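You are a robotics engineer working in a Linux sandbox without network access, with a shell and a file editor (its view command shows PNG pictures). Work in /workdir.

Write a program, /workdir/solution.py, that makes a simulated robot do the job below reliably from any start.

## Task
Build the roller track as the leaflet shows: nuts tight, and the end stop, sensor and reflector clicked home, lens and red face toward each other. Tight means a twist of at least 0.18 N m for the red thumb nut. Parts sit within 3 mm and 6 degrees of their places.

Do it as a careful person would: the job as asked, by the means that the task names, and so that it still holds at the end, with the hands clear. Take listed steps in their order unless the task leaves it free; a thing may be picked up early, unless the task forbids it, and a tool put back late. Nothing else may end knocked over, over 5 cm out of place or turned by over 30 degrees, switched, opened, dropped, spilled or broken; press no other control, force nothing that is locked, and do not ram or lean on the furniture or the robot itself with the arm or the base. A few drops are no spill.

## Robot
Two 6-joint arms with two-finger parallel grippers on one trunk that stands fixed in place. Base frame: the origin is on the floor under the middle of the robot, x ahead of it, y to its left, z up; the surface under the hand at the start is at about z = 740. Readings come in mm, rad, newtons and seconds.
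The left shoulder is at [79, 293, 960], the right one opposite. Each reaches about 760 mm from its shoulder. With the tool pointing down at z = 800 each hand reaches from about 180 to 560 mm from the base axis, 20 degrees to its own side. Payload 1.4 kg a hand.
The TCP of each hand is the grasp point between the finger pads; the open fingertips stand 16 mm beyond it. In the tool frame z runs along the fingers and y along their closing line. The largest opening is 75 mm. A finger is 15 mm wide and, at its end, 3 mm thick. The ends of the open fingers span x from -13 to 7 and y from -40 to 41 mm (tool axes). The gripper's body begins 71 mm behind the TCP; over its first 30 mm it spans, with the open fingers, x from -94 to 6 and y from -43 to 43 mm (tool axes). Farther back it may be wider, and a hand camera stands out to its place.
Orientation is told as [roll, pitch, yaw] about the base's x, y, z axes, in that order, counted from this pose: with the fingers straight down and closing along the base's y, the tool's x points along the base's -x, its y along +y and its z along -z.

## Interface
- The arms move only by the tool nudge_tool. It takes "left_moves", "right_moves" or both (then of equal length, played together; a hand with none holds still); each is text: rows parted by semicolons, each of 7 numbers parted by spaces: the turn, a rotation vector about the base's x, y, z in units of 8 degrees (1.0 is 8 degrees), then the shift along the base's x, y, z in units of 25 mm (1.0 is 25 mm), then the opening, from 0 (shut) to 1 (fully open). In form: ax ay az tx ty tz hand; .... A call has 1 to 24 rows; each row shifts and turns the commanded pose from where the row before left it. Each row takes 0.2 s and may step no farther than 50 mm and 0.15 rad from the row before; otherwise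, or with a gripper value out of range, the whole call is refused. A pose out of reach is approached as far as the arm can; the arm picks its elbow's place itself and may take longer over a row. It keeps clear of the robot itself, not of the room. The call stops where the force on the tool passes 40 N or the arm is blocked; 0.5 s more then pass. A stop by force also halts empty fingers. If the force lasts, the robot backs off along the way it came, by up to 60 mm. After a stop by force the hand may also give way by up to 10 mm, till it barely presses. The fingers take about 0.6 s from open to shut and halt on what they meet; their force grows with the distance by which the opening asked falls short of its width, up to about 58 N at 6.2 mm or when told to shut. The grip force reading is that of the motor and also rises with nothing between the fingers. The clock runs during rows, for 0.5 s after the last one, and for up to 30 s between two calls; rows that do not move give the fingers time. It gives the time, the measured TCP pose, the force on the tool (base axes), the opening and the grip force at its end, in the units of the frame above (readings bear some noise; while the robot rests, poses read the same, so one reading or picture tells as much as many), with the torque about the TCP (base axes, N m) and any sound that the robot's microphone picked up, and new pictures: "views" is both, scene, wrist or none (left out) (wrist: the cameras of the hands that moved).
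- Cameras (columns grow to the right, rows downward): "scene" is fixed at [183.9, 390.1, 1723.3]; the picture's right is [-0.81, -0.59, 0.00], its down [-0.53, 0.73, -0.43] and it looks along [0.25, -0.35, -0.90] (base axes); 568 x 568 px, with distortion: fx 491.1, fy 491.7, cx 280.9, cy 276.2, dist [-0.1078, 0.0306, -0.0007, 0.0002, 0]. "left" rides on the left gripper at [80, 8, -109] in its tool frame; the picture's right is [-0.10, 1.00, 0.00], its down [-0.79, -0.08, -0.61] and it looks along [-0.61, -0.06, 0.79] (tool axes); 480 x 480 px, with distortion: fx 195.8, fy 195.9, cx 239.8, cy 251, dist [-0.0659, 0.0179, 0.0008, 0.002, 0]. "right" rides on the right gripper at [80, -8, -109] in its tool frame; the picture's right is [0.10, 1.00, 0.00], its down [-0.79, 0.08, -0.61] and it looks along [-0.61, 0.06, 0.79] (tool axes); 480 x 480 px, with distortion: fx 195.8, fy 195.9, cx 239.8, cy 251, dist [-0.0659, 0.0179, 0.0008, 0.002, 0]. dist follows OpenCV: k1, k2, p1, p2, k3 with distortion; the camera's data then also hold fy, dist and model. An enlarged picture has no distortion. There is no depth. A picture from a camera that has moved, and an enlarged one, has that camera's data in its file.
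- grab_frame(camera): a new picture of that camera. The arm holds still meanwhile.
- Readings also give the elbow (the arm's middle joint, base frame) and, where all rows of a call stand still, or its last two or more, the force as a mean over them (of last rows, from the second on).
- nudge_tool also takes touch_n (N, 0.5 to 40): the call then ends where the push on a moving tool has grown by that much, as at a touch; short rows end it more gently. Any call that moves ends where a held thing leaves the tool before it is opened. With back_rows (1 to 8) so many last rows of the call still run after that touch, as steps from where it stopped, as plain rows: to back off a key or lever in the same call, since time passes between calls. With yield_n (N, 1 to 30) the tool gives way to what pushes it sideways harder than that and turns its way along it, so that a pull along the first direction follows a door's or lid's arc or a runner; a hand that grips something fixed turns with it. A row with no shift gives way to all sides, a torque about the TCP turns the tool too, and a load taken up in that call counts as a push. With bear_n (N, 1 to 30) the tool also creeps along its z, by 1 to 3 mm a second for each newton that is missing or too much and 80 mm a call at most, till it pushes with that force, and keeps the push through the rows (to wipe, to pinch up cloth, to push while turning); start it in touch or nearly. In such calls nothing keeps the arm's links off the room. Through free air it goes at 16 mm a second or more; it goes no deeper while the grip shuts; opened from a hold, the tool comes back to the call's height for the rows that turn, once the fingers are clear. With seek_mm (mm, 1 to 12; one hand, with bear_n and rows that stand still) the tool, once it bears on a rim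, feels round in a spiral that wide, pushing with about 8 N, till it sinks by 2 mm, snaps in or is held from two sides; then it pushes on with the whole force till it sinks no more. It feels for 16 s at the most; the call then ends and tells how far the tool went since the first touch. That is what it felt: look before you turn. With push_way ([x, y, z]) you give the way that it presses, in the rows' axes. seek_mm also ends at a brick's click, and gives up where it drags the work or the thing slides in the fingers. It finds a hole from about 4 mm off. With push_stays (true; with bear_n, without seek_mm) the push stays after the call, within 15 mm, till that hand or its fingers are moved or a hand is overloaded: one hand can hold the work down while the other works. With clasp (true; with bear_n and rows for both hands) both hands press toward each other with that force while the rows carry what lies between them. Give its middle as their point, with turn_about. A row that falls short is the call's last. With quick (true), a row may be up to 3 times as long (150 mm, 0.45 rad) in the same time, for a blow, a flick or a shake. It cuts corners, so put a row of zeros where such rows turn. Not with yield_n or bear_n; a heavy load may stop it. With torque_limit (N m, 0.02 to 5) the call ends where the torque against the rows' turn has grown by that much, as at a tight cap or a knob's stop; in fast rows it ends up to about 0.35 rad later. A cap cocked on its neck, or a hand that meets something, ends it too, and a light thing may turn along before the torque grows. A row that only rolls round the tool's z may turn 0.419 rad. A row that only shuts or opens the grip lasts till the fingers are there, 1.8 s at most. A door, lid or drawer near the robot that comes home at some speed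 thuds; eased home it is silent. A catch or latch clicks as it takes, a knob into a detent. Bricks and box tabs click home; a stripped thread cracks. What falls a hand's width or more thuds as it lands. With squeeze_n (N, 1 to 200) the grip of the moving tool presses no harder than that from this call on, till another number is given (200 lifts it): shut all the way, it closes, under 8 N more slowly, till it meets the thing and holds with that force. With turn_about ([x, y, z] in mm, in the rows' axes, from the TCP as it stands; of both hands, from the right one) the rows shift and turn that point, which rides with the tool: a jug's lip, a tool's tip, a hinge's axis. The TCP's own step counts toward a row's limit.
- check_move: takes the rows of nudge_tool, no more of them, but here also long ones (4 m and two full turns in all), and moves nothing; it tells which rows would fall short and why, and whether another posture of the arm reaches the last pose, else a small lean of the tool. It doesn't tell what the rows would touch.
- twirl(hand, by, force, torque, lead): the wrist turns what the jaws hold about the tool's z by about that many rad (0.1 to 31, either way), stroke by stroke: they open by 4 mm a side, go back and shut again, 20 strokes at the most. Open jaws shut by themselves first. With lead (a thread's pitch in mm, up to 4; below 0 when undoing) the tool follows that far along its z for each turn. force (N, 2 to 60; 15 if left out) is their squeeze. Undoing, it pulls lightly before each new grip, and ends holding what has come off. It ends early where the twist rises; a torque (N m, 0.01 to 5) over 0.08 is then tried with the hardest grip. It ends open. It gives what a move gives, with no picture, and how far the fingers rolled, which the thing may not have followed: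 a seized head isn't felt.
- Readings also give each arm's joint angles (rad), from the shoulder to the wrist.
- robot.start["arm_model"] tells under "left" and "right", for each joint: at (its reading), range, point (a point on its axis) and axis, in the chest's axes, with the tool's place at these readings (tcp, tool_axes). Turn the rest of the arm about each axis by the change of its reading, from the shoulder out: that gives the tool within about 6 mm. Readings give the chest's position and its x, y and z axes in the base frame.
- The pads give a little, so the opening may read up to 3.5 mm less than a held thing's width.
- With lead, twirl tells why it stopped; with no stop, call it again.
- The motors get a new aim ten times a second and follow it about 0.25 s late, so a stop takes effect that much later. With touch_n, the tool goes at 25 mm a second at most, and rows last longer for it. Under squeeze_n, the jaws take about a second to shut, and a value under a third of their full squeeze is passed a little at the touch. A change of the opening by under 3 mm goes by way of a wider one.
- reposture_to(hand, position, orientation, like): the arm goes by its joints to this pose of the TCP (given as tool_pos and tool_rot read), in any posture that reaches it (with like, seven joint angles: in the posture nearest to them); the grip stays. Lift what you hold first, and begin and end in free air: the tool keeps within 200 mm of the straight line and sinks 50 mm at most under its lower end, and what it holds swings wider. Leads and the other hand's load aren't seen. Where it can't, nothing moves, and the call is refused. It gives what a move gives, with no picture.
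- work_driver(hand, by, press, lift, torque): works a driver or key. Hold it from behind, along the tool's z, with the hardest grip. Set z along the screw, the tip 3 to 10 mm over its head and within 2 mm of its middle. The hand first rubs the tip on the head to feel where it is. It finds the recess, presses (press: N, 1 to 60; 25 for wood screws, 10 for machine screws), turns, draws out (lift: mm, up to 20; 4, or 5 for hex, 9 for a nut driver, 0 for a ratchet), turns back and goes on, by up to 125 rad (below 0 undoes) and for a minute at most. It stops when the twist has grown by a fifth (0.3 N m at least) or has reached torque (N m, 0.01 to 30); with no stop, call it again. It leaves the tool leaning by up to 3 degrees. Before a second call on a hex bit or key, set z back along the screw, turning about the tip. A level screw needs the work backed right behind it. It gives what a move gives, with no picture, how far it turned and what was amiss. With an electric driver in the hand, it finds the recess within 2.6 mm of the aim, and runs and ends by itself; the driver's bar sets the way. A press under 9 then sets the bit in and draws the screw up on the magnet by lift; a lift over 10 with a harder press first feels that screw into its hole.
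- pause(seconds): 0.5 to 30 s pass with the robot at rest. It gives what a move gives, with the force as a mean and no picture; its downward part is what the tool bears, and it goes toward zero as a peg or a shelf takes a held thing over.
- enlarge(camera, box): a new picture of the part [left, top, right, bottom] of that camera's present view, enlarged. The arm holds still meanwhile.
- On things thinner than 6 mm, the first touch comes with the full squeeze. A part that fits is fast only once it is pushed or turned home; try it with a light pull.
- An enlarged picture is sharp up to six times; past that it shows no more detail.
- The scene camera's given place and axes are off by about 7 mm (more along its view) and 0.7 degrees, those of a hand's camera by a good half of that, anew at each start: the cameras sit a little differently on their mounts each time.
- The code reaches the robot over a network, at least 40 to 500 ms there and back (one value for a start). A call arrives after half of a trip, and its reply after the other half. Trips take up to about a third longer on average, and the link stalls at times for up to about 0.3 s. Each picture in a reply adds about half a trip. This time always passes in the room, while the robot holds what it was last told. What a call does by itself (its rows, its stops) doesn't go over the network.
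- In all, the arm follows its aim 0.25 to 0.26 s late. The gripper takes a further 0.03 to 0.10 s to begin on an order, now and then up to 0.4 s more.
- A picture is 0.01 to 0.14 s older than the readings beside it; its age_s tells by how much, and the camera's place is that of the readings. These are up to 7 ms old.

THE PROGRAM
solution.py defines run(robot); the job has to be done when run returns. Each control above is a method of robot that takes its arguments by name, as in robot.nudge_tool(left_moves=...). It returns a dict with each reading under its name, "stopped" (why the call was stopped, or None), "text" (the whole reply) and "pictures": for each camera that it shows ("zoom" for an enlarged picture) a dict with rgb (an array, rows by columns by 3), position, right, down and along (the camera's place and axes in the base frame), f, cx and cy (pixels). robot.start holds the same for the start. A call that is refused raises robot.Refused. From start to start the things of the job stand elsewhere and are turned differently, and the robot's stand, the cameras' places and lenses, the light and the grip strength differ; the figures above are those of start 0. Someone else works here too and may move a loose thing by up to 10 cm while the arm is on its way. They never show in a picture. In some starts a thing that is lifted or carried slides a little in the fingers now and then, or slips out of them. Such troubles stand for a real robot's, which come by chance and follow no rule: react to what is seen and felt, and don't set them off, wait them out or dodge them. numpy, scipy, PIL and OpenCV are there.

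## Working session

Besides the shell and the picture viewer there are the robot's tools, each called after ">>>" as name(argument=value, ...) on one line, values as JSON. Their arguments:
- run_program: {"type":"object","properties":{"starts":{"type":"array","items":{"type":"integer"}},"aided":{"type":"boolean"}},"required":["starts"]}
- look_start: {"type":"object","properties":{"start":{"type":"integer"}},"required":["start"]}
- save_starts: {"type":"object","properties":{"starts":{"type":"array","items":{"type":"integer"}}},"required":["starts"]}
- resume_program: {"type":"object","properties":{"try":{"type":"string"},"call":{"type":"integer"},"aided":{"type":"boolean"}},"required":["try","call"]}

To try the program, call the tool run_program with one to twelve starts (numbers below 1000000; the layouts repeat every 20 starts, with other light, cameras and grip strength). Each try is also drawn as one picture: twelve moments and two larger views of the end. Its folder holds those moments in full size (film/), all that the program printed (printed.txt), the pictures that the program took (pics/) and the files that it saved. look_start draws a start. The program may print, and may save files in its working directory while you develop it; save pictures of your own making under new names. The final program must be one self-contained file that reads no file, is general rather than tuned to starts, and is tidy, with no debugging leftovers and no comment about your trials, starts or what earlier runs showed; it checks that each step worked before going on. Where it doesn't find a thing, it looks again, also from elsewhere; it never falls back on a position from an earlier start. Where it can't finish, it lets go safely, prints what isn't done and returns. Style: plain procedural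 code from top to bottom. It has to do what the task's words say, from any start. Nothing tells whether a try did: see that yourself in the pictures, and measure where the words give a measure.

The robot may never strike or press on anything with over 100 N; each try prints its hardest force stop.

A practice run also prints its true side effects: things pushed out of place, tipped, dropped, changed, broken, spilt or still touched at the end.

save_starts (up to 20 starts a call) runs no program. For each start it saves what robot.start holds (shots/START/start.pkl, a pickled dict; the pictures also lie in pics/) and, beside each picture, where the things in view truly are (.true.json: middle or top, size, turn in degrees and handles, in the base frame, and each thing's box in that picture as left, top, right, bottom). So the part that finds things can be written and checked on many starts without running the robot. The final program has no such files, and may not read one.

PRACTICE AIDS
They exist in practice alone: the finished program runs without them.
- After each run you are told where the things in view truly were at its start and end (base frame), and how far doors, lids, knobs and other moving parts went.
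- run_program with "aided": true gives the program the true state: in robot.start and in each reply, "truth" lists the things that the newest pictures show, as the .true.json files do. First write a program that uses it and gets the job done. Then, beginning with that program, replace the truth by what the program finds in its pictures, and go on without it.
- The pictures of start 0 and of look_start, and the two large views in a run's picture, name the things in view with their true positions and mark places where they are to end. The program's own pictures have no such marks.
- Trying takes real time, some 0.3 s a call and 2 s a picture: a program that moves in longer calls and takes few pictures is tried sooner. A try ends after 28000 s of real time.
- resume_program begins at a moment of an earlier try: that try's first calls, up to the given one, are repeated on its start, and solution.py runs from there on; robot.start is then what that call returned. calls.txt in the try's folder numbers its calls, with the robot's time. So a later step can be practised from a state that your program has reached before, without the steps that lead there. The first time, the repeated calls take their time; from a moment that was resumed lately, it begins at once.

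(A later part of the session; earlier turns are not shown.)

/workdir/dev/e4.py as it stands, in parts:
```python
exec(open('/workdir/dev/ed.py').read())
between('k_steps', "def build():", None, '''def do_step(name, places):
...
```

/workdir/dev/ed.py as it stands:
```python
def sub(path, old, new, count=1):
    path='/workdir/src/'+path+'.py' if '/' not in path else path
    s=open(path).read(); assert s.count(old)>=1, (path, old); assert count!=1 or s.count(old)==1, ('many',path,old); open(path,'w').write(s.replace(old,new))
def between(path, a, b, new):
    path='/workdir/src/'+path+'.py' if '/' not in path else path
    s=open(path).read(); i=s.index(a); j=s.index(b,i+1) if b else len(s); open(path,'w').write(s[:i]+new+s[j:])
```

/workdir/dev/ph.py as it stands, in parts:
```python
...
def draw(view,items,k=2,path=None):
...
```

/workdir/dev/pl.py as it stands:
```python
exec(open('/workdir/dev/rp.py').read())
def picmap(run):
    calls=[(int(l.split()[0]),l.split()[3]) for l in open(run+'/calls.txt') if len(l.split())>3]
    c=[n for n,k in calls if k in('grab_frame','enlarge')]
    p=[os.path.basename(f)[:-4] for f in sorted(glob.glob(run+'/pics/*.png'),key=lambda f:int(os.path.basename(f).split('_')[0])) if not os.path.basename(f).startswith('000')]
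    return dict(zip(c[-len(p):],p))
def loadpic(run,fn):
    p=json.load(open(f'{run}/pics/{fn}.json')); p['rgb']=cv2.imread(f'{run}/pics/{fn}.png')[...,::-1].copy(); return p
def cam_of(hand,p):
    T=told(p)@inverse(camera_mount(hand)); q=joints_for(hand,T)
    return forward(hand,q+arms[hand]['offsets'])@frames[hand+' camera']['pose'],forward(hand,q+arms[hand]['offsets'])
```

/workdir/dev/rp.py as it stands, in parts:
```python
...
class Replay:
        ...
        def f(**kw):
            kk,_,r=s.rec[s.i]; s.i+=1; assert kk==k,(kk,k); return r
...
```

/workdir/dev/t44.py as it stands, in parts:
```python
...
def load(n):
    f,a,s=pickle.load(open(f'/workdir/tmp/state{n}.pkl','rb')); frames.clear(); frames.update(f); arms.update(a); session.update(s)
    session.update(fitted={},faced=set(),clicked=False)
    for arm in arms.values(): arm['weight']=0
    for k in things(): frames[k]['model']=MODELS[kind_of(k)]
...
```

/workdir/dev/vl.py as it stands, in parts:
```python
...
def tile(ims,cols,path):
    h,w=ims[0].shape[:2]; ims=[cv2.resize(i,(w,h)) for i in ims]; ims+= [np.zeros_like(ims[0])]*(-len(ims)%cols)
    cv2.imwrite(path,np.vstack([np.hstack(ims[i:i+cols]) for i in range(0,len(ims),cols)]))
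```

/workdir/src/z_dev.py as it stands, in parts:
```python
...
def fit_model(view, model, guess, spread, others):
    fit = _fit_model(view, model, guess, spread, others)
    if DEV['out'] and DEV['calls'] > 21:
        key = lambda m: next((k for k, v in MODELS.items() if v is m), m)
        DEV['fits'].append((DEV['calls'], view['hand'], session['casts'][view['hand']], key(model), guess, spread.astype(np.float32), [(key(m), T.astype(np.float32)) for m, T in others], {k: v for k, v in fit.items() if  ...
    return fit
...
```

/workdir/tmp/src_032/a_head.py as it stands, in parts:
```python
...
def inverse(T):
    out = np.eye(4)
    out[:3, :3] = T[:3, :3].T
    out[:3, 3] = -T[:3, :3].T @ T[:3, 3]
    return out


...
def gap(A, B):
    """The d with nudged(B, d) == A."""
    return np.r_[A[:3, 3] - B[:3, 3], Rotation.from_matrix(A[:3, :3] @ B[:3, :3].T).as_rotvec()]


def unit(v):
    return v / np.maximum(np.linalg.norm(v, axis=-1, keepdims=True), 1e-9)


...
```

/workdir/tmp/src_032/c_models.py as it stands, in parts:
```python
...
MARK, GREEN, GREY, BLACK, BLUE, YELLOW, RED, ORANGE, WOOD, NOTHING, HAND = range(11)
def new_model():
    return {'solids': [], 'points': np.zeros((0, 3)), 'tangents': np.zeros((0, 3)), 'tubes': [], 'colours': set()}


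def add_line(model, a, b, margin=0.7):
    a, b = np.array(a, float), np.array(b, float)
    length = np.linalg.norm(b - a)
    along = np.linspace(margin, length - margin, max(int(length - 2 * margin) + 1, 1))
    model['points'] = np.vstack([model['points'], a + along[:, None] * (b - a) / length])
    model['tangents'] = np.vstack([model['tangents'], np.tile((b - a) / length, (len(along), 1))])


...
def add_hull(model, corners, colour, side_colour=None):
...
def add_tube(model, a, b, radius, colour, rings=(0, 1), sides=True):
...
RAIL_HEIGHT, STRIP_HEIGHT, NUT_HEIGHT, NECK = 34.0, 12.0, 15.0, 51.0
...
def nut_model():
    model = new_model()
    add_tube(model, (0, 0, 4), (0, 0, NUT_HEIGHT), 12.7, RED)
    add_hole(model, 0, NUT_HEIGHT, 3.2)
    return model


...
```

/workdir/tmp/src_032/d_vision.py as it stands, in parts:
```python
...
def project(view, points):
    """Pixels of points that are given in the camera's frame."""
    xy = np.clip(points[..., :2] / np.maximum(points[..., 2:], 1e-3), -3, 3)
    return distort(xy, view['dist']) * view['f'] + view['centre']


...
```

```bash
cd /workdir && cat dev/ph.py dev/t70.py dev/t72.py; cat dev/t66.py; cat lg.sh; ls runs | tail -22
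```

```text
# replay of a phase of a recorded run, from a checkpoint
exec(open('/workdir/dev/pl.py').read())
class Feeder:
    def __init__(s,run):
        s.run='/workdir/runs/'+run; s.rec={c:(k,kw,r) for c,k,kw,r in pickle.load(open(s.run+'/rec.pkl','rb'))}; s.map=picmap(s.run); s.call=0
        s.off=min(s.rec)-1 if False else 0
    def grab_frame(s,camera): return {'pictures':{camera:loadpic(s.run,s.map[s.call])}}
    def enlarge(s,camera,box): return {'pictures':{'zoom':loadpic(s.run,s.map[s.call+1])}}
    def events(s,a,b):
        for c in range(a,b+1):
            if c not in s.rec: continue
            k,kw,r=s.rec[c]; s.call=c
            if k=='nudge_tool': take_readings(r)
            yield c,k,kw,r
def load_ck(run,n):
    f,a,s,calls=pickle.load(open(f'/workdir/runs/{run}/ck/{n}.pkl','rb'))
    frames.clear(); frames.update({k:{**v,'model':v['model'] if k=='table' else MODELS[kind_of(k)] if v['model'] else None} for k,v in f.items()})
    arms.update(a); session.update({'turned':{},**s}); session['robot']=Feeder(run); return session['robot']
def eul(T): return np.round(Rotation.from_matrix(T[:3,:3]).as_euler('xyz',degrees=True),2)
def draw(view,items,k=2,path=None):
    im=cv2.resize(view['rgb'].astype(np.uint8)[...,::-1],None,fx=k,fy=k,interpolation=cv2.INTER_CUBIC)
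    for model,T,others,col in items:
        pts=edge_samples(view,model,T,others,3)[0]
        for x,y in np.round((project(view,apply(T,pts))+.5)*k-.5).astype(int):
            if 0<=x<im.shape[1] and 0<=y<im.shape[0]: im[y:y+2,x:x+2]=col
    if path: cv2.imwrite(path,im)
    return im
# replay of the entering phases: old and new misses.  t70.py KIND RUN...
exec(open('/workdir/dev/ph.py').read())
class Feeder2(Feeder):
    def grab_frame(s,camera): return {'pictures':{camera:loadpic(s.run,s.map[s.call])}}
    def enlarge(s,camera,box): return {'pictures':{'zoom':loadpic(s.run,s.map[s.call])}}
FITS=[]
def note(kind,*a):
    if kind=='fit': FITS.append(a)
def phases(run,kind):
    lines=open(f'/workdir/runs/{run}/log.txt').read().split('\n'); out=[]
    for l in lines:
        m=re.match(r'\s*(\d+)\s+\S+ CHECKPOINT (.*) held resume at (\d+)',l)
        if m and m[2].startswith(kind): out.append([m[2],int(m[3]),int(m[1]),[],True])
        m=re.match(r'\s*(\d+)\s+\S+ (line|pressed|home) (\D+\d?) (.*)',l)
        if m and out and out[-1][4] and m[3].strip()==out[-1][0]: out[-1][3].append((int(m[1]),m[2],m[4]))
        if out and (' FITTED ' in l or 'TROUBLE' in l): out[-1][4]=False
    return out
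def replay(run,kind,show=None):
    for name,ck,first,notes,_ in phases(run,kind):
        if not notes: continue
        load_ck(run,ck); fd=session['robot']=Feeder2(run); hand=next(h for h in HANDS if arms[h]['holds']==name)
        places=min((ps for k,ps in leaflet() if k==kind_of(name)),key=lambda ps:np.linalg.norm((ps[0]-relative(name,'plate'))[:2,3]))
        place=min(places,key=lambda p:np.linalg.norm(gap(p,relative(name,'plate'))[3:])); at={c:(k,t) for c,k,t in notes}
        for c,k,kw,r in fd.events(first+1,notes[-1][0]):
            if k=='reposture_to': take_readings(r)
            if k=='grab_frame': FITS.clear(); look_at_held(hand,*landmarks()); own=FITS[-1]
            if k=='enlarge':
                view=view_from(other(hand),fd.enlarge(0,0)['pictures']['zoom']); [measure(view,t) for t in landmarks()+[name]]
            if c in at: yield name,c,at[c],misses(name,place,ENTRIES[kind_of(name)][0]),own,FITS[-1],hand
if __name__=='__main__':
    for run in sys.argv[2:]:
        for name,c,(k,t),miss,own,zo,hand in replay(run,sys.argv[1]):
            if k!='line': print(run[-2:],name,c,t,'->',miss.ravel(),'own %.2f/%.2f/%d zoom %.2f/%.2f/%d'%tuple(f[2][x] for f in (own,zo) for x in('share','support','count')),'held',relative(name,hand)[:3,3],eul(relative(name,hand))[1],flush=True)
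exec(open('/workdir/dev/ph.py').read())
data=pickle.load(open('/workdir/tmp/nutzoom.pkl','rb')); ims=[]
nut=nut_model(); add_tube(nut,(0,0,0),(0,0,4),7,RED,rings=(0,))
for run,c,view,H,N,w,oth in data[:12]:
    fm=finger_model(w); sp=np.diag([2,2,2,.01,.01,.01])**2
    f=fit_model(view,fm,H,sp,oth+[(nut,N)]); N2=f['pose']@inverse(H)@N
    g=fit_model(view,nut,N2,np.diag([2,2,2,.05,.05,.05])**2,oth+[(fm,f['pose'])])
    print(run,c,'fingers %.2f %.2f %d'%(f['share'],f['support'],f['count']),gap(f['pose'],H)[:3],'nut %.2f %.2f %d'%(g['share'],g['support'],g['count']),gap(g['pose'],N2))
    im=draw(view,[(fm,f['pose'],oth+[(nut,g['pose'])],(255,255,0)),(nut,g['pose'],oth+[(fm,f['pose'])],(0,255,0))],2)
    x,y=(project(view,N[:3,3])*2).astype(int); x,y=np.clip([x,y],200,760); ims.append(im[y-200:y+200,x-200:x+200])
tile(ims,4,'/workdir/tmp/a.png')
import re,glob,sys,numpy as np
np.set_printoptions(precision=1,suppress=True,linewidth=200)
for run in sorted(glob.glob('/workdir/runs/029_*')+glob.glob('/workdir/runs/031_*')+glob.glob('/workdir/runs/03[2-9]_*')):
    if len(sys.argv)>1 and sys.argv[1] not in run: continue
    last=None; n=0; out=[]; k=0
    for l in open(run+'/log.txt'):
        if ' width ' in l: last=None; k=0; n+=1
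        if 'slipped out' in l or 'left the tool' in l and 'TROUBLE' in l: out.append('%s OUT(grip %d)'%(l.split()[0],n))
        m=re.match(r'\s*(\d+)\s+\S+ held (.*?) \[(.*?)\] \[(.*?)\]',l)
        if m:
            p=np.array(m[3].split(),float); a=np.array(m[4].split(),float); k+=1
            if last is not None and k==2:
                d=p-last[0]; da=(a-last[1]+180)%360-180
                if np.abs(d).max()>1.5 or np.abs(da).max()>1.5: out.append('%s %s %s %s'%(m[1],m[2],d,da))
            last=p,a
    print(run[-12:],n,'grips:',' | '.join(out))
#!/bin/bash
# lg.sh RUN [from] [to]
awk -v a=${2:-0} -v b=${3:-99999} '!($1+0>0) || ($1>=a && $1<=b)' /workdir/runs/$1*/log.txt | grep -v -e 'stops so far' -e '  arrive' -e '  fit' -e candidate -e ' held .* \[' -e '^  *[~^]' | sed "s/np.float64//g; s/, 'final.*}/}/; s/'//g" | cut -c1-${W:-200}
029_start7
030_start3
031_start20
031_start21
031_start22
031_start23
031_start30
031_start31
031_start36
031_start38
032_start44
032_start45
032_start46
032_start48
032_start49
032_start52
032_start53
032_start54
032_start55
032_start56
032_start57
032_start59
```

```bash
cd /workdir && for r in 029 031 032; do python dev/t66.py $r 2>&1 | tail -40; done | cut -c1-200
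```

```text
s/029_start0 21 grips: 102 OUT(grip 2) | 103 OUT(grip 2)
/029_start11 3 grips: 
/029_start16 14 grips: 
s/029_start3 16 grips: 
s/029_start5 17 grips: 813 OUT(grip 14) | 824 OUT(grip 14) | 836 OUT(grip 14) | 1073 OUT(grip 16) | 1085 OUT(grip 16)
s/029_start7 3 grips: 
/031_start20 22 grips: 92 OUT(grip 2) | 93 OUT(grip 2) | 865 nut 4 [ 1.8 -0.  -0.4] [ 2.5  4.9 -1.7]
/031_start21 26 grips: 580 OUT(grip 16) | 1087 reflector [-4.   0.1 -0.7] [ 0.1 -5.   0.1]
/031_start22 20 grips: 83 rail 1 [-19.2  -0.4   8.6] [0.9 0.4 1.2] | 128 rail 2 [2.7 0.  4. ] [2.2 0.2 0.4] | 505 nut 4 [2.2 0.  4.7] [ 2.8 -5.7 -1.9]
/031_start23 25 grips: 558 strip 2 [ 0.9 -0.   0.5] [0.6 1.7 0.1] | 1093 sensor [-0.5  0.5 11.7] [-0.4 -5.3  0. ]
/031_start30 18 grips: 
/031_start31 20 grips: 
/031_start36 23 grips: 
/031_start38 1 grips: 60 OUT(grip 1)
/032_start44 13 grips: 
/032_start45 19 grips: 59 rail 1 [ 1.5 -0.   2.7] [-0.1 -2.8  0.2]
/032_start46 20 grips: 
/032_start48 21 grips: 96 rail 2 [3.4 0.  0.7] [-0.2 -3.6 -0.2]
/032_start49 20 grips: 
/032_start52 3 grips: 93 OUT(grip 3)
/032_start53 21 grips: 139 OUT(grip 4) | 156 rail 2 [3.5 0.1 3.8] [ 0.1 -4.8 -0.2]
/032_start54 23 grips: 
/032_start55 22 grips: 
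/032_start56 22 grips: 
/032_start57 21 grips: 
/032_start59 21 grips: 849 nut 3 [  8.1  -0.  -14.8] [-0.7 -1.1  0.5]
```

```bash
cd /workdir && cat dev/t71.py dev/t73.py dev/pl.py | head -90; python dev/t72.py
```

```text
# fingers and nut hub in the lookout's zoom
__name__='x'
exec(open('/workdir/dev/t70.py').read())
want={'032_start48':(542,675,791),'032_start57':(665,850,1069),'032_start49':(608,),'032_start45':None,'032_start56':None}
data=[]
for run,cs in want.items():
    seen=set()
    for name,c,(k,t),miss,own,zo,hand in replay(run,'nut'):
        if k=='pressed' and (c in cs if cs else name not in seen):
            seen.add(name); view=zo[0]; toc=inverse(where(view['frame']))
            oth=[(frames[t]['model'],toc@where(t)) for t in things()+['table'] if t!=name]
            data.append((run,c,{k:v for k,v in view.items()},relative(hand,view['frame']),relative(name,view['frame']),arms[hand]['width'],oth))
pickle.dump(data,open('/workdir/tmp/nutzoom.pkl','wb')); print(len(data))
exec(open('/workdir/dev/ph.py').read())
data=[]
for run in sorted(glob.glob('/workdir/runs/032_*'))[1:]:
    fits=pickle.load(open(run+'/fits.pkl','rb')); pm=picmap(run)
    for c in [int(l.split()[0]) for l in open(run+'/log.txt') if 'FITTED nut' in l and 'True' in l][:2]:
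        fs=[f for f in fits if f[0]==c and f[3]=='nut']
        if fs and 'zoom' in pm.get(c,''):
            f=fs[-1]; data.append((make_view(loadpic(run,pm[c]),f[2]),f[7]['pose'],[(MODELS[k] if isinstance(k,str) else k,T.astype(float)) for k,T in f[6]]))
data=data[:16]; print(len(data))
def mk(p):
    m=new_model(); add_tube(m,(0,0,p['z0']),(0,0,p['z1']),p['r'],RED); add_tube(m,(0,0,0),(0,0,p['z0']),p['h'],RED,rings=(0,)); add_hole(m,0,p['z1'],p['o']); return m
P=dict(z0=5,z1=15,r=12.6,h=7.5,o=3.2); sp=np.diag([.7,.7,.7,.003,.003,.003])**2
def score(p):
    m=mk(p); fs=[fit_model(v,m,T,sp,o) for v,T,o in data]; return np.mean([(f['share'],f['support']) for f in fs],0)
for it in range(2):
  for k in ('z0','r','h','z1','o'):
    res=[(score({**P,k:P[k]+d}),P[k]+d) for d in ((-1,-.5,0,.5,1) if it==0 else (-.25,0,.25))]
    P[k]=max(res,key=lambda r:r[0].sum())[1]; print(k,P[k],[r[0].round(3).tolist() for r in res],flush=True)
print(P); ims=[]
for v,T,o in data[:8]:
    f=fit_model(v,mk(P),T,sp,o); print(gap(f['pose'],T)[:3]@T[:3,:3],f['share'])
    im=draw(v,[(mk(P),f['pose'],o,(0,255,0))],3); x,y=np.clip((project(v,apply(T,(0,0,7)))*3).astype(int),200,1240); ims.append(im[y-200:y+200,x-200:x+200])
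tile(ims,4,'/workdir/tmp/a.png')
exec(open('/workdir/dev/rp.py').read())
def picmap(run):
    calls=[(int(l.split()[0]),l.split()[3]) for l in open(run+'/calls.txt') if len(l.split())>3]
    c=[n for n,k in calls if k in('grab_frame','enlarge')]
    p=[os.path.basename(f)[:-4] for f in sorted(glob.glob(run+'/pics/*.png'),key=lambda f:int(os.path.basename(f).split('_')[0])) if not os.path.basename(f).startswith('000')]
    return dict(zip(c[-len(p):],p))
def loadpic(run,fn):
    p=json.load(open(f'{run}/pics/{fn}.json')); p['rgb']=cv2.imread(f'{run}/pics/{fn}.png')[...,::-1].copy(); return p
def cam_of(hand,p):
    T=told(p)@inverse(camera_mount(hand)); q=joints_for(hand,T)
    return forward(hand,q+arms[hand]['offsets'])@frames[hand+' camera']['pose'],forward(hand,q+arms[hand]['offsets'])
032_start48 542 fingers 0.87 0.43 62 [-0.34  3.13  1.43] nut 0.70 0.35 44 [-0.75  3.2  -3.46 -0.   -0.    0.  ]
032_start48 675 fingers 0.82 0.56 83 [-1.04  0.31  0.17] nut 0.69 0.56 26 [-0.49  0.35  0.42  0.1  -0.01  0.  ]
032_start48 791 fingers 0.84 0.32 81 [-0.9  -0.7   1.12] nut 0.60 0.41 30 [0.85 0.15 0.12 0.02 0.02 0.  ]
032_start57 665 fingers 0.96 0.78 72 [-2.3   0.94  0.42] nut 0.77 0.50 30 [ 0.06 -0.41  0.12  0.03 -0.   -0.01]
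032_start57 850 fingers 0.82 0.43 137 [-1.09 -1.28  0.58] nut 0.59 0.34 29 [-1.51  1.22  0.35 -0.01 -0.    0.04]
032_start57 1069 fingers 0.84 0.47 69 [-0.59  1.6   0.17] nut 0.73 0.54 33 [ 0.3   1.09 -0.4   0.01  0.01 -0.01]
032_start49 608 fingers 0.69 0.26 101 [ 0.28  0.69 -1.07] nut 0.68 0.34 28 [-0.76  3.16  0.88  0.01 -0.01  0.  ]
032_start45 503 fingers 0.75 0.42 63 [-2.03 -3.19 -1.27] nut 0.62 0.46 24 [ 2.04  2.46  1.09  0.08  0.01 -0.  ]
032_start45 655 fingers 0.90 0.68 91 [ 0.01 -0.95 -1.28] nut 0.69 0.41 35 [ 0.13  0.44  1.1   0.05 -0.   -0.  ]
032_start45 766 fingers 0.84 0.33 61 [0.77 1.86 1.03] nut 0.57 0.27 42 [ 0.52  2.44 -3.15  0.01 -0.01  0.01]
032_start45 900 fingers 0.76 0.30 33 [-1.07  0.98  0.56] nut 0.50 0.35 40 [ 0.18 -0.89 -0.85  0.06  0.04 -0.09]
032_start56 570 fingers 0.96 0.66 68 [-1.21  2.71  1.04] nut 0.67 0.45 42 [ 1.17 -1.27 -1.94  0.01  0.01  0.02]
```

View /workdir/tmp/a.png

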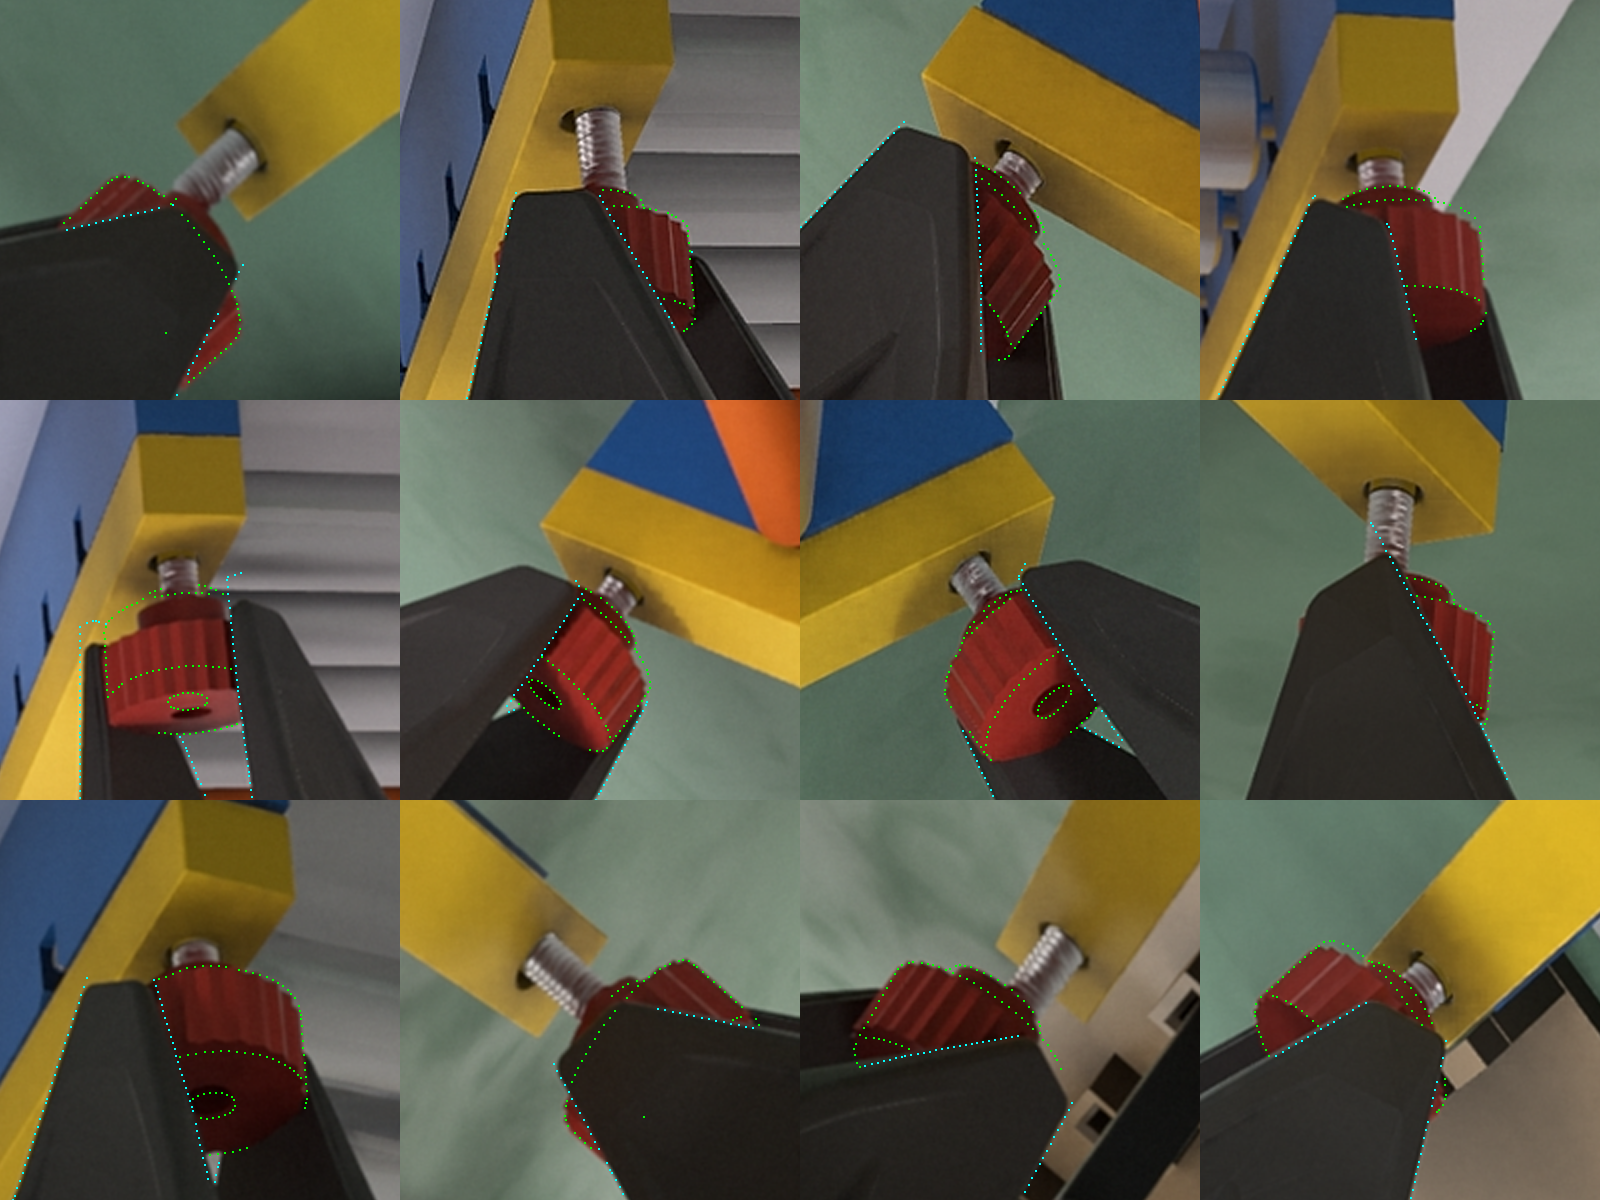

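```bash
cd /workdir && cat dev/rp.py | head -40 && python - <<'E'
exec(open('dev/ed.py').read())
sub('c_models',"""    add_tube(model, (0, 0, 4), (0, 0, NUT_HEIGHT), 12.7, RED)
""","""    add_tube(model, (0, 0, 0), (0, 0, 5.2), 7, RED, rings=(0,))
    add_tube(model, (0, 0, 5.2), (0, 0, NUT_HEIGHT), 13, RED)
""")
E
cat > dev/t74.py <<'E'
# finger outline parameters from the lookouts' zooms
exec(open('/workdir/dev/ph.py').read())
data=pickle.load(open('/workdir/tmp/nutzoom.pkl','rb')); print(len(data))
nut=nut_model()
def mk(opening,p):
    model=new_model()
    cuts=((p['zt'],p['ft']-p['c'],p['bt']+p['c'],0,p['ot']),(p['zt']-p['c'],p['ft'],p['bt']-0.85*p['c'],0,p['ot']+.2),(0,6.4,p['b0'],0,5.03),(-12.6,7.1,p['b1'],0.5,6.77),(-45,7.1,-54.4,1.5,20.2))
    for side in (-1,1):
        rings=[[(x,side*(opening/2+y),z) for x,y in ((front,inner),(front,outer),(back,inner+p['t']),(back,inner))] for z,front,back,inner,outer in cuts]
        for low,high in zip(rings,rings[1:]):
            add_hull(model,low+high,BLACK)
            for a,b in zip(low,high): add_line(model,a,b,0.27)
        for a,b in zip(rings[0],rings[0][1:]+rings[0][:1]): add_line(model,a,b,0.27)
    return model
P=dict(zt=16,ft=5.7,bt=-5.3,ot=2.73,c=1.5,b0=-19,b1=-28.9,t=2)
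sp=np.diag([2,2,2,.006,.006,.006])**2
def fitall(p,show=False):
    ims=[]; res=[]
    for run,c,view,H,N,w,oth in data[:12]:
        fm=mk(w,p); f=fit_model(view,fm,H,sp,oth+[(nut,N)]); res.append((f['share'],f['support']))
        if show:
            N2=f['pose']@inverse(H)@N; g=fit_model(view,nut,N2,np.diag([2,2,2,.03,.03,.03])**2,oth+[(fm,f['pose'])])
            print(run,c,'fingers %.2f %.2f %d'%(f['share'],f['support'],f['count']),gap(f['pose'],H)[:3]@H[:3,:3],'nut %.2f %.2f %d'%(g['share'],g['support'],g['count']),gap(g['pose'],N2)[:3]@H[:3,:3])
            im=draw(view,[(fm,f['pose'],oth+[(nut,g['pose'])],(255,255,0)),(nut,g['pose'],oth+[(fm,f['pose'])],(0,255,0))],2)
            x,y=(project(view,N[:3,3])*2).astype(int); x,y=np.clip([x,y],200,760); ims.append(im[y-200:y+200,x-200:x+200])
    if show: tile(ims,4,'/workdir/tmp/a.png')
    return np.mean(res,0)
if __name__=='__main__':
  for it in range(2):
    for k in ('t','bt','zt','ft','c','b0','b1','ot'):
        res=[(fitall({**P,k:P[k]+d}),P[k]+d) for d in ((-1,0,1,2) if it==0 else (-.5,0,.5))]
        P[k]=max(res,key=lambda r:r[0].sum())[1]; print(k,P[k],[r[0].round(3).tolist() for r in res],flush=True)
  print(P); fitall(P,True)
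E
timeout 550 python dev/t74.py
```

```text
# replay of the survey recordings
exec(open('/workdir/dev/vl.py').read())
import json,time
def recdir(n): return glob.glob(f'/workdir/runs/01[012]_start{n}')[0]
class Replay:
        s.start,s.rec=pickle.load(open(path+'/rec.pkl','rb')); s.i=0
    def __getattr__(s,k):
        def f(**kw):
            kk,_,r=s.rec[s.i]; s.i+=1; assert kk==k,(kk,k); return r
        return f
def truth(n):
    out={}
    for f in glob.glob(f'/workdir/shots/{n}/pics/*.true.json'):
        for t in json.load(open(f))['things']: out[(t['name'],)+tuple(t['centre'])]=t
    return list(out.values())
def replay_survey(n):
    r=Replay(recdir(n)); begin(r); views=[]
    for k in range(7):
        take_readings(r.nudge_tool())
        for hand in HANDS:
            views.append(snap(hand))
            if len(views)<=4: measure_fingers(views[-1])
    return views
15
t 3 [[0.567, 0.183], [0.564, 0.193], [0.566, 0.195], [0.556, 0.199]]
bt -3.3 [[0.536, 0.184], [0.566, 0.195], [0.572, 0.193], [0.576, 0.196]]
zt 16 [[0.55, 0.187], [0.576, 0.196], [0.566, 0.183], [0.544, 0.19]]
ft 5.7 [[0.528, 0.172], [0.576, 0.196], [0.567, 0.195], [0.535, 0.184]]
c 0.5 [[0.582, 0.19], [0.576, 0.196], [0.566, 0.183], [0.554, 0.186]]
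b0 -17 [[0.544, 0.196], [0.582, 0.19], [0.591, 0.195], [0.597, 0.229]]
b1 -29.9 [[0.585, 0.251], [0.597, 0.229], [0.564, 0.18], [0.529, 0.168]]
ot 2.73 [[0.572, 0.242], [0.585, 0.251], [0.579, 0.231], [0.561, 0.219]]
t 3.5 [[0.585, 0.235], [0.585, 0.251], [0.593, 0.257]]
bt -2.8 [[0.583, 0.253], [0.593, 0.257], [0.603, 0.25]]
zt 16.5 [[0.608, 0.238], [0.603, 0.25], [0.604, 0.259]]
ft 5.7 [[0.577, 0.236], [0.604, 0.259], [0.595, 0.246]]Traceback (most recent call last):
  File "/workdir/dev/t74.py", line 31, in <module>
    res=[(fitall({**P,k:P[k]+d}),P[k]+d) for d in ((-1,0,1,2) if it==0 else (-.5,0,.5))]
          ~~~~~~^^^^^^^^^^^^^^^^
  File "/workdir/dev/t74.py", line 20, in fitall
    fm=mk(w,p); f=fit_model(view,fm,H,sp,oth+[(nut,N)]); res.append((f['share'],f['support']))
  File "/workdir/dev/t74.py", line 11, in mk
    add_hull(model,low+high,BLACK)
    ~~~~~~~~^^^^^^^^^^^^^^^^^^^^^^
  File "src", line 157, in add_hull
  File "scipy/spatial/_qhull.pyx", line 2492, in scipy.spatial._qhull.ConvexHull.__init__
  File "scipy/spatial/_qhull.pyx", line 356, in scipy.spatial._qhull._Qhull.__init__
scipy.spatial._qhull.QhullError: QH6154 Qhull precision error: Initial simplex is flat (facet 1 is coplanar with the interior point)

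While executing:  | qhull i Qt
Options selected for Qhull 2020.2.r 2020/08/31:
  run-id 950007301  incidence  Qtriangulate  _pre-merge  _zero-centrum
  _max-width 8.5  Error-roundoff 2.3e-14  _one-merge 1.6e-13
  _near-inside 8e-13  Visible-distance 4.6e-14  U-max-coplanar 4.6e-14
  Width-outside 9.2e-14  _wide-facet 2.7e-13  _maxoutside 1.8e-13

The input to qhull appears to be less than 3 dimensional, or a
computation has overflowed.

Qhull could not construct a clearly convex simplex from points:
- p3(v4):  -2.8   -12    16
- p1(v3):   5.7   -15    16
- p0(v2):   5.7   -12    16
- p2(v1):  -2.8   -15    16

The center point is coplanar with a facet, or a vertex is coplanar
with a neighboring facet.  The maximum round off error for
computing distances is 2.3e-14.  The center point, facets and distances
to the center point are as follows:

center point     1.45   -13.46     16.5

facet p1 p0 p2 distance=    0
facet p3 p0 p2 distance=    0
facet p3 p1 p2 distance=    0
facet p3 p1 p0 distance=    0

These points either have a maximum or minimum x-coordinate, or
they maximize the determinant for k coordinates.  Trial points
are first selected from points that maximize a coordinate.

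The min and max coordinates for each dimension are:
  0:      -2.8       5.7  difference=  8.5
  1:     -15.4  -2.225e-308  difference= 15.4
  2:      16.5      16.5  difference=    0

If the input should be full dimensional, you have several options that
may determine an initial simplex:
  - use 'QJ'  to joggle the input and make it full dimensional
  - use 'QbB' to scale the points to the unit cube
  - use 'QR0' to randomly rotate the input for different maximum points
  - use 'Qs'  to search all points for the initial simplex
  - use 'En'  to specify a maximum roundoff error less than 2.3e-14.
  - trace execution with 'T3' to see the determinant for each point.

If the input is lower dimensional:
  - use 'QJ' to joggle the input and make it full dimensional
  - use 'Qbk:0Bk:0' to delete coordinate k from the input.  You should
    pick the coordinate with the least range.  The hull will have the
    correct topology.
  - determine the flat containing the points, rotate the points
    into a coordinate plane, and delete the other coordinates.
  - add one or more points to make the input full dimensional.
```

View /workdir/tmp/a.png

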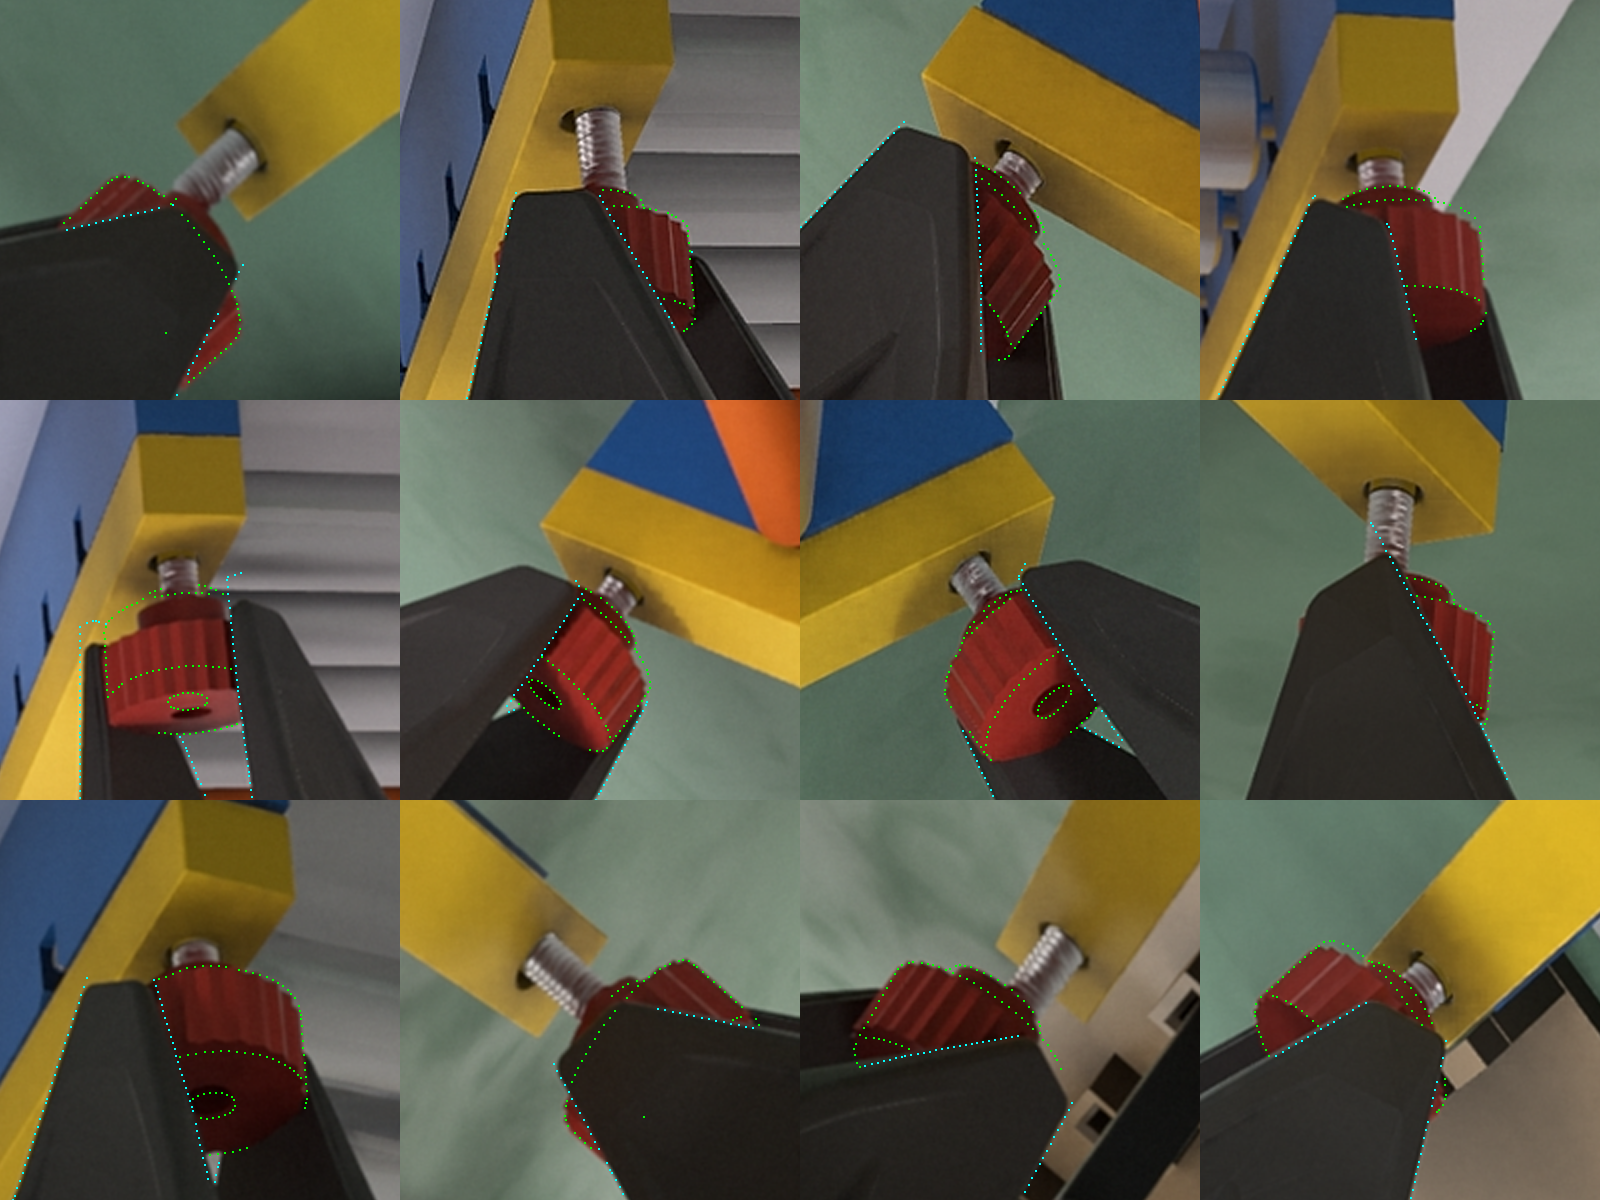

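```bash
cd /workdir && cat > dev/t75.py <<'E'
__name__='x'
exec(open('/workdir/dev/t74.py').read())
P=dict(zt=16,ft=5.7,bt=-4.3,ot=2.73,c=1,b0=-18,b1=-29,t=3)
ims=[]
for run,c,view,H,N,w,oth in [data[k] for k in (0,1,3,4,7,9)]:
    fm=mk(w,P); f=fit_model(view,fm,H,sp,oth+[(nut,N)]); print(w,f['share'],f['count'],unit(inverse(H)[:3,3]))
    view['rgb']=255*(view['rgb']/255)**0.6
    ims.append(cv2.resize(draw(view,[(fm,f['pose'],oth+[(nut,N)],(255,255,0))],2),(640,640),interpolation=cv2.INTER_AREA))
tile(ims,3,'/workdir/tmp/a.png')
E
python dev/t75.py
```

```text
15
23.8 0.7477477477477478 111 [-0.35 -0.9  -0.25]
24.0 0.47435897435897434 156 [-0.55  0.81 -0.2 ]
23.9 0.5367647058823529 136 [-0.58  0.82 -0.05]
23.9 0.5618556701030928 194 [ 0.85  0.47 -0.22]
24.2 0.41964285714285715 112 [ 0.02 -0.91 -0.41]
23.9 0.7545454545454545 110 [-0.35  0.91 -0.24]
```

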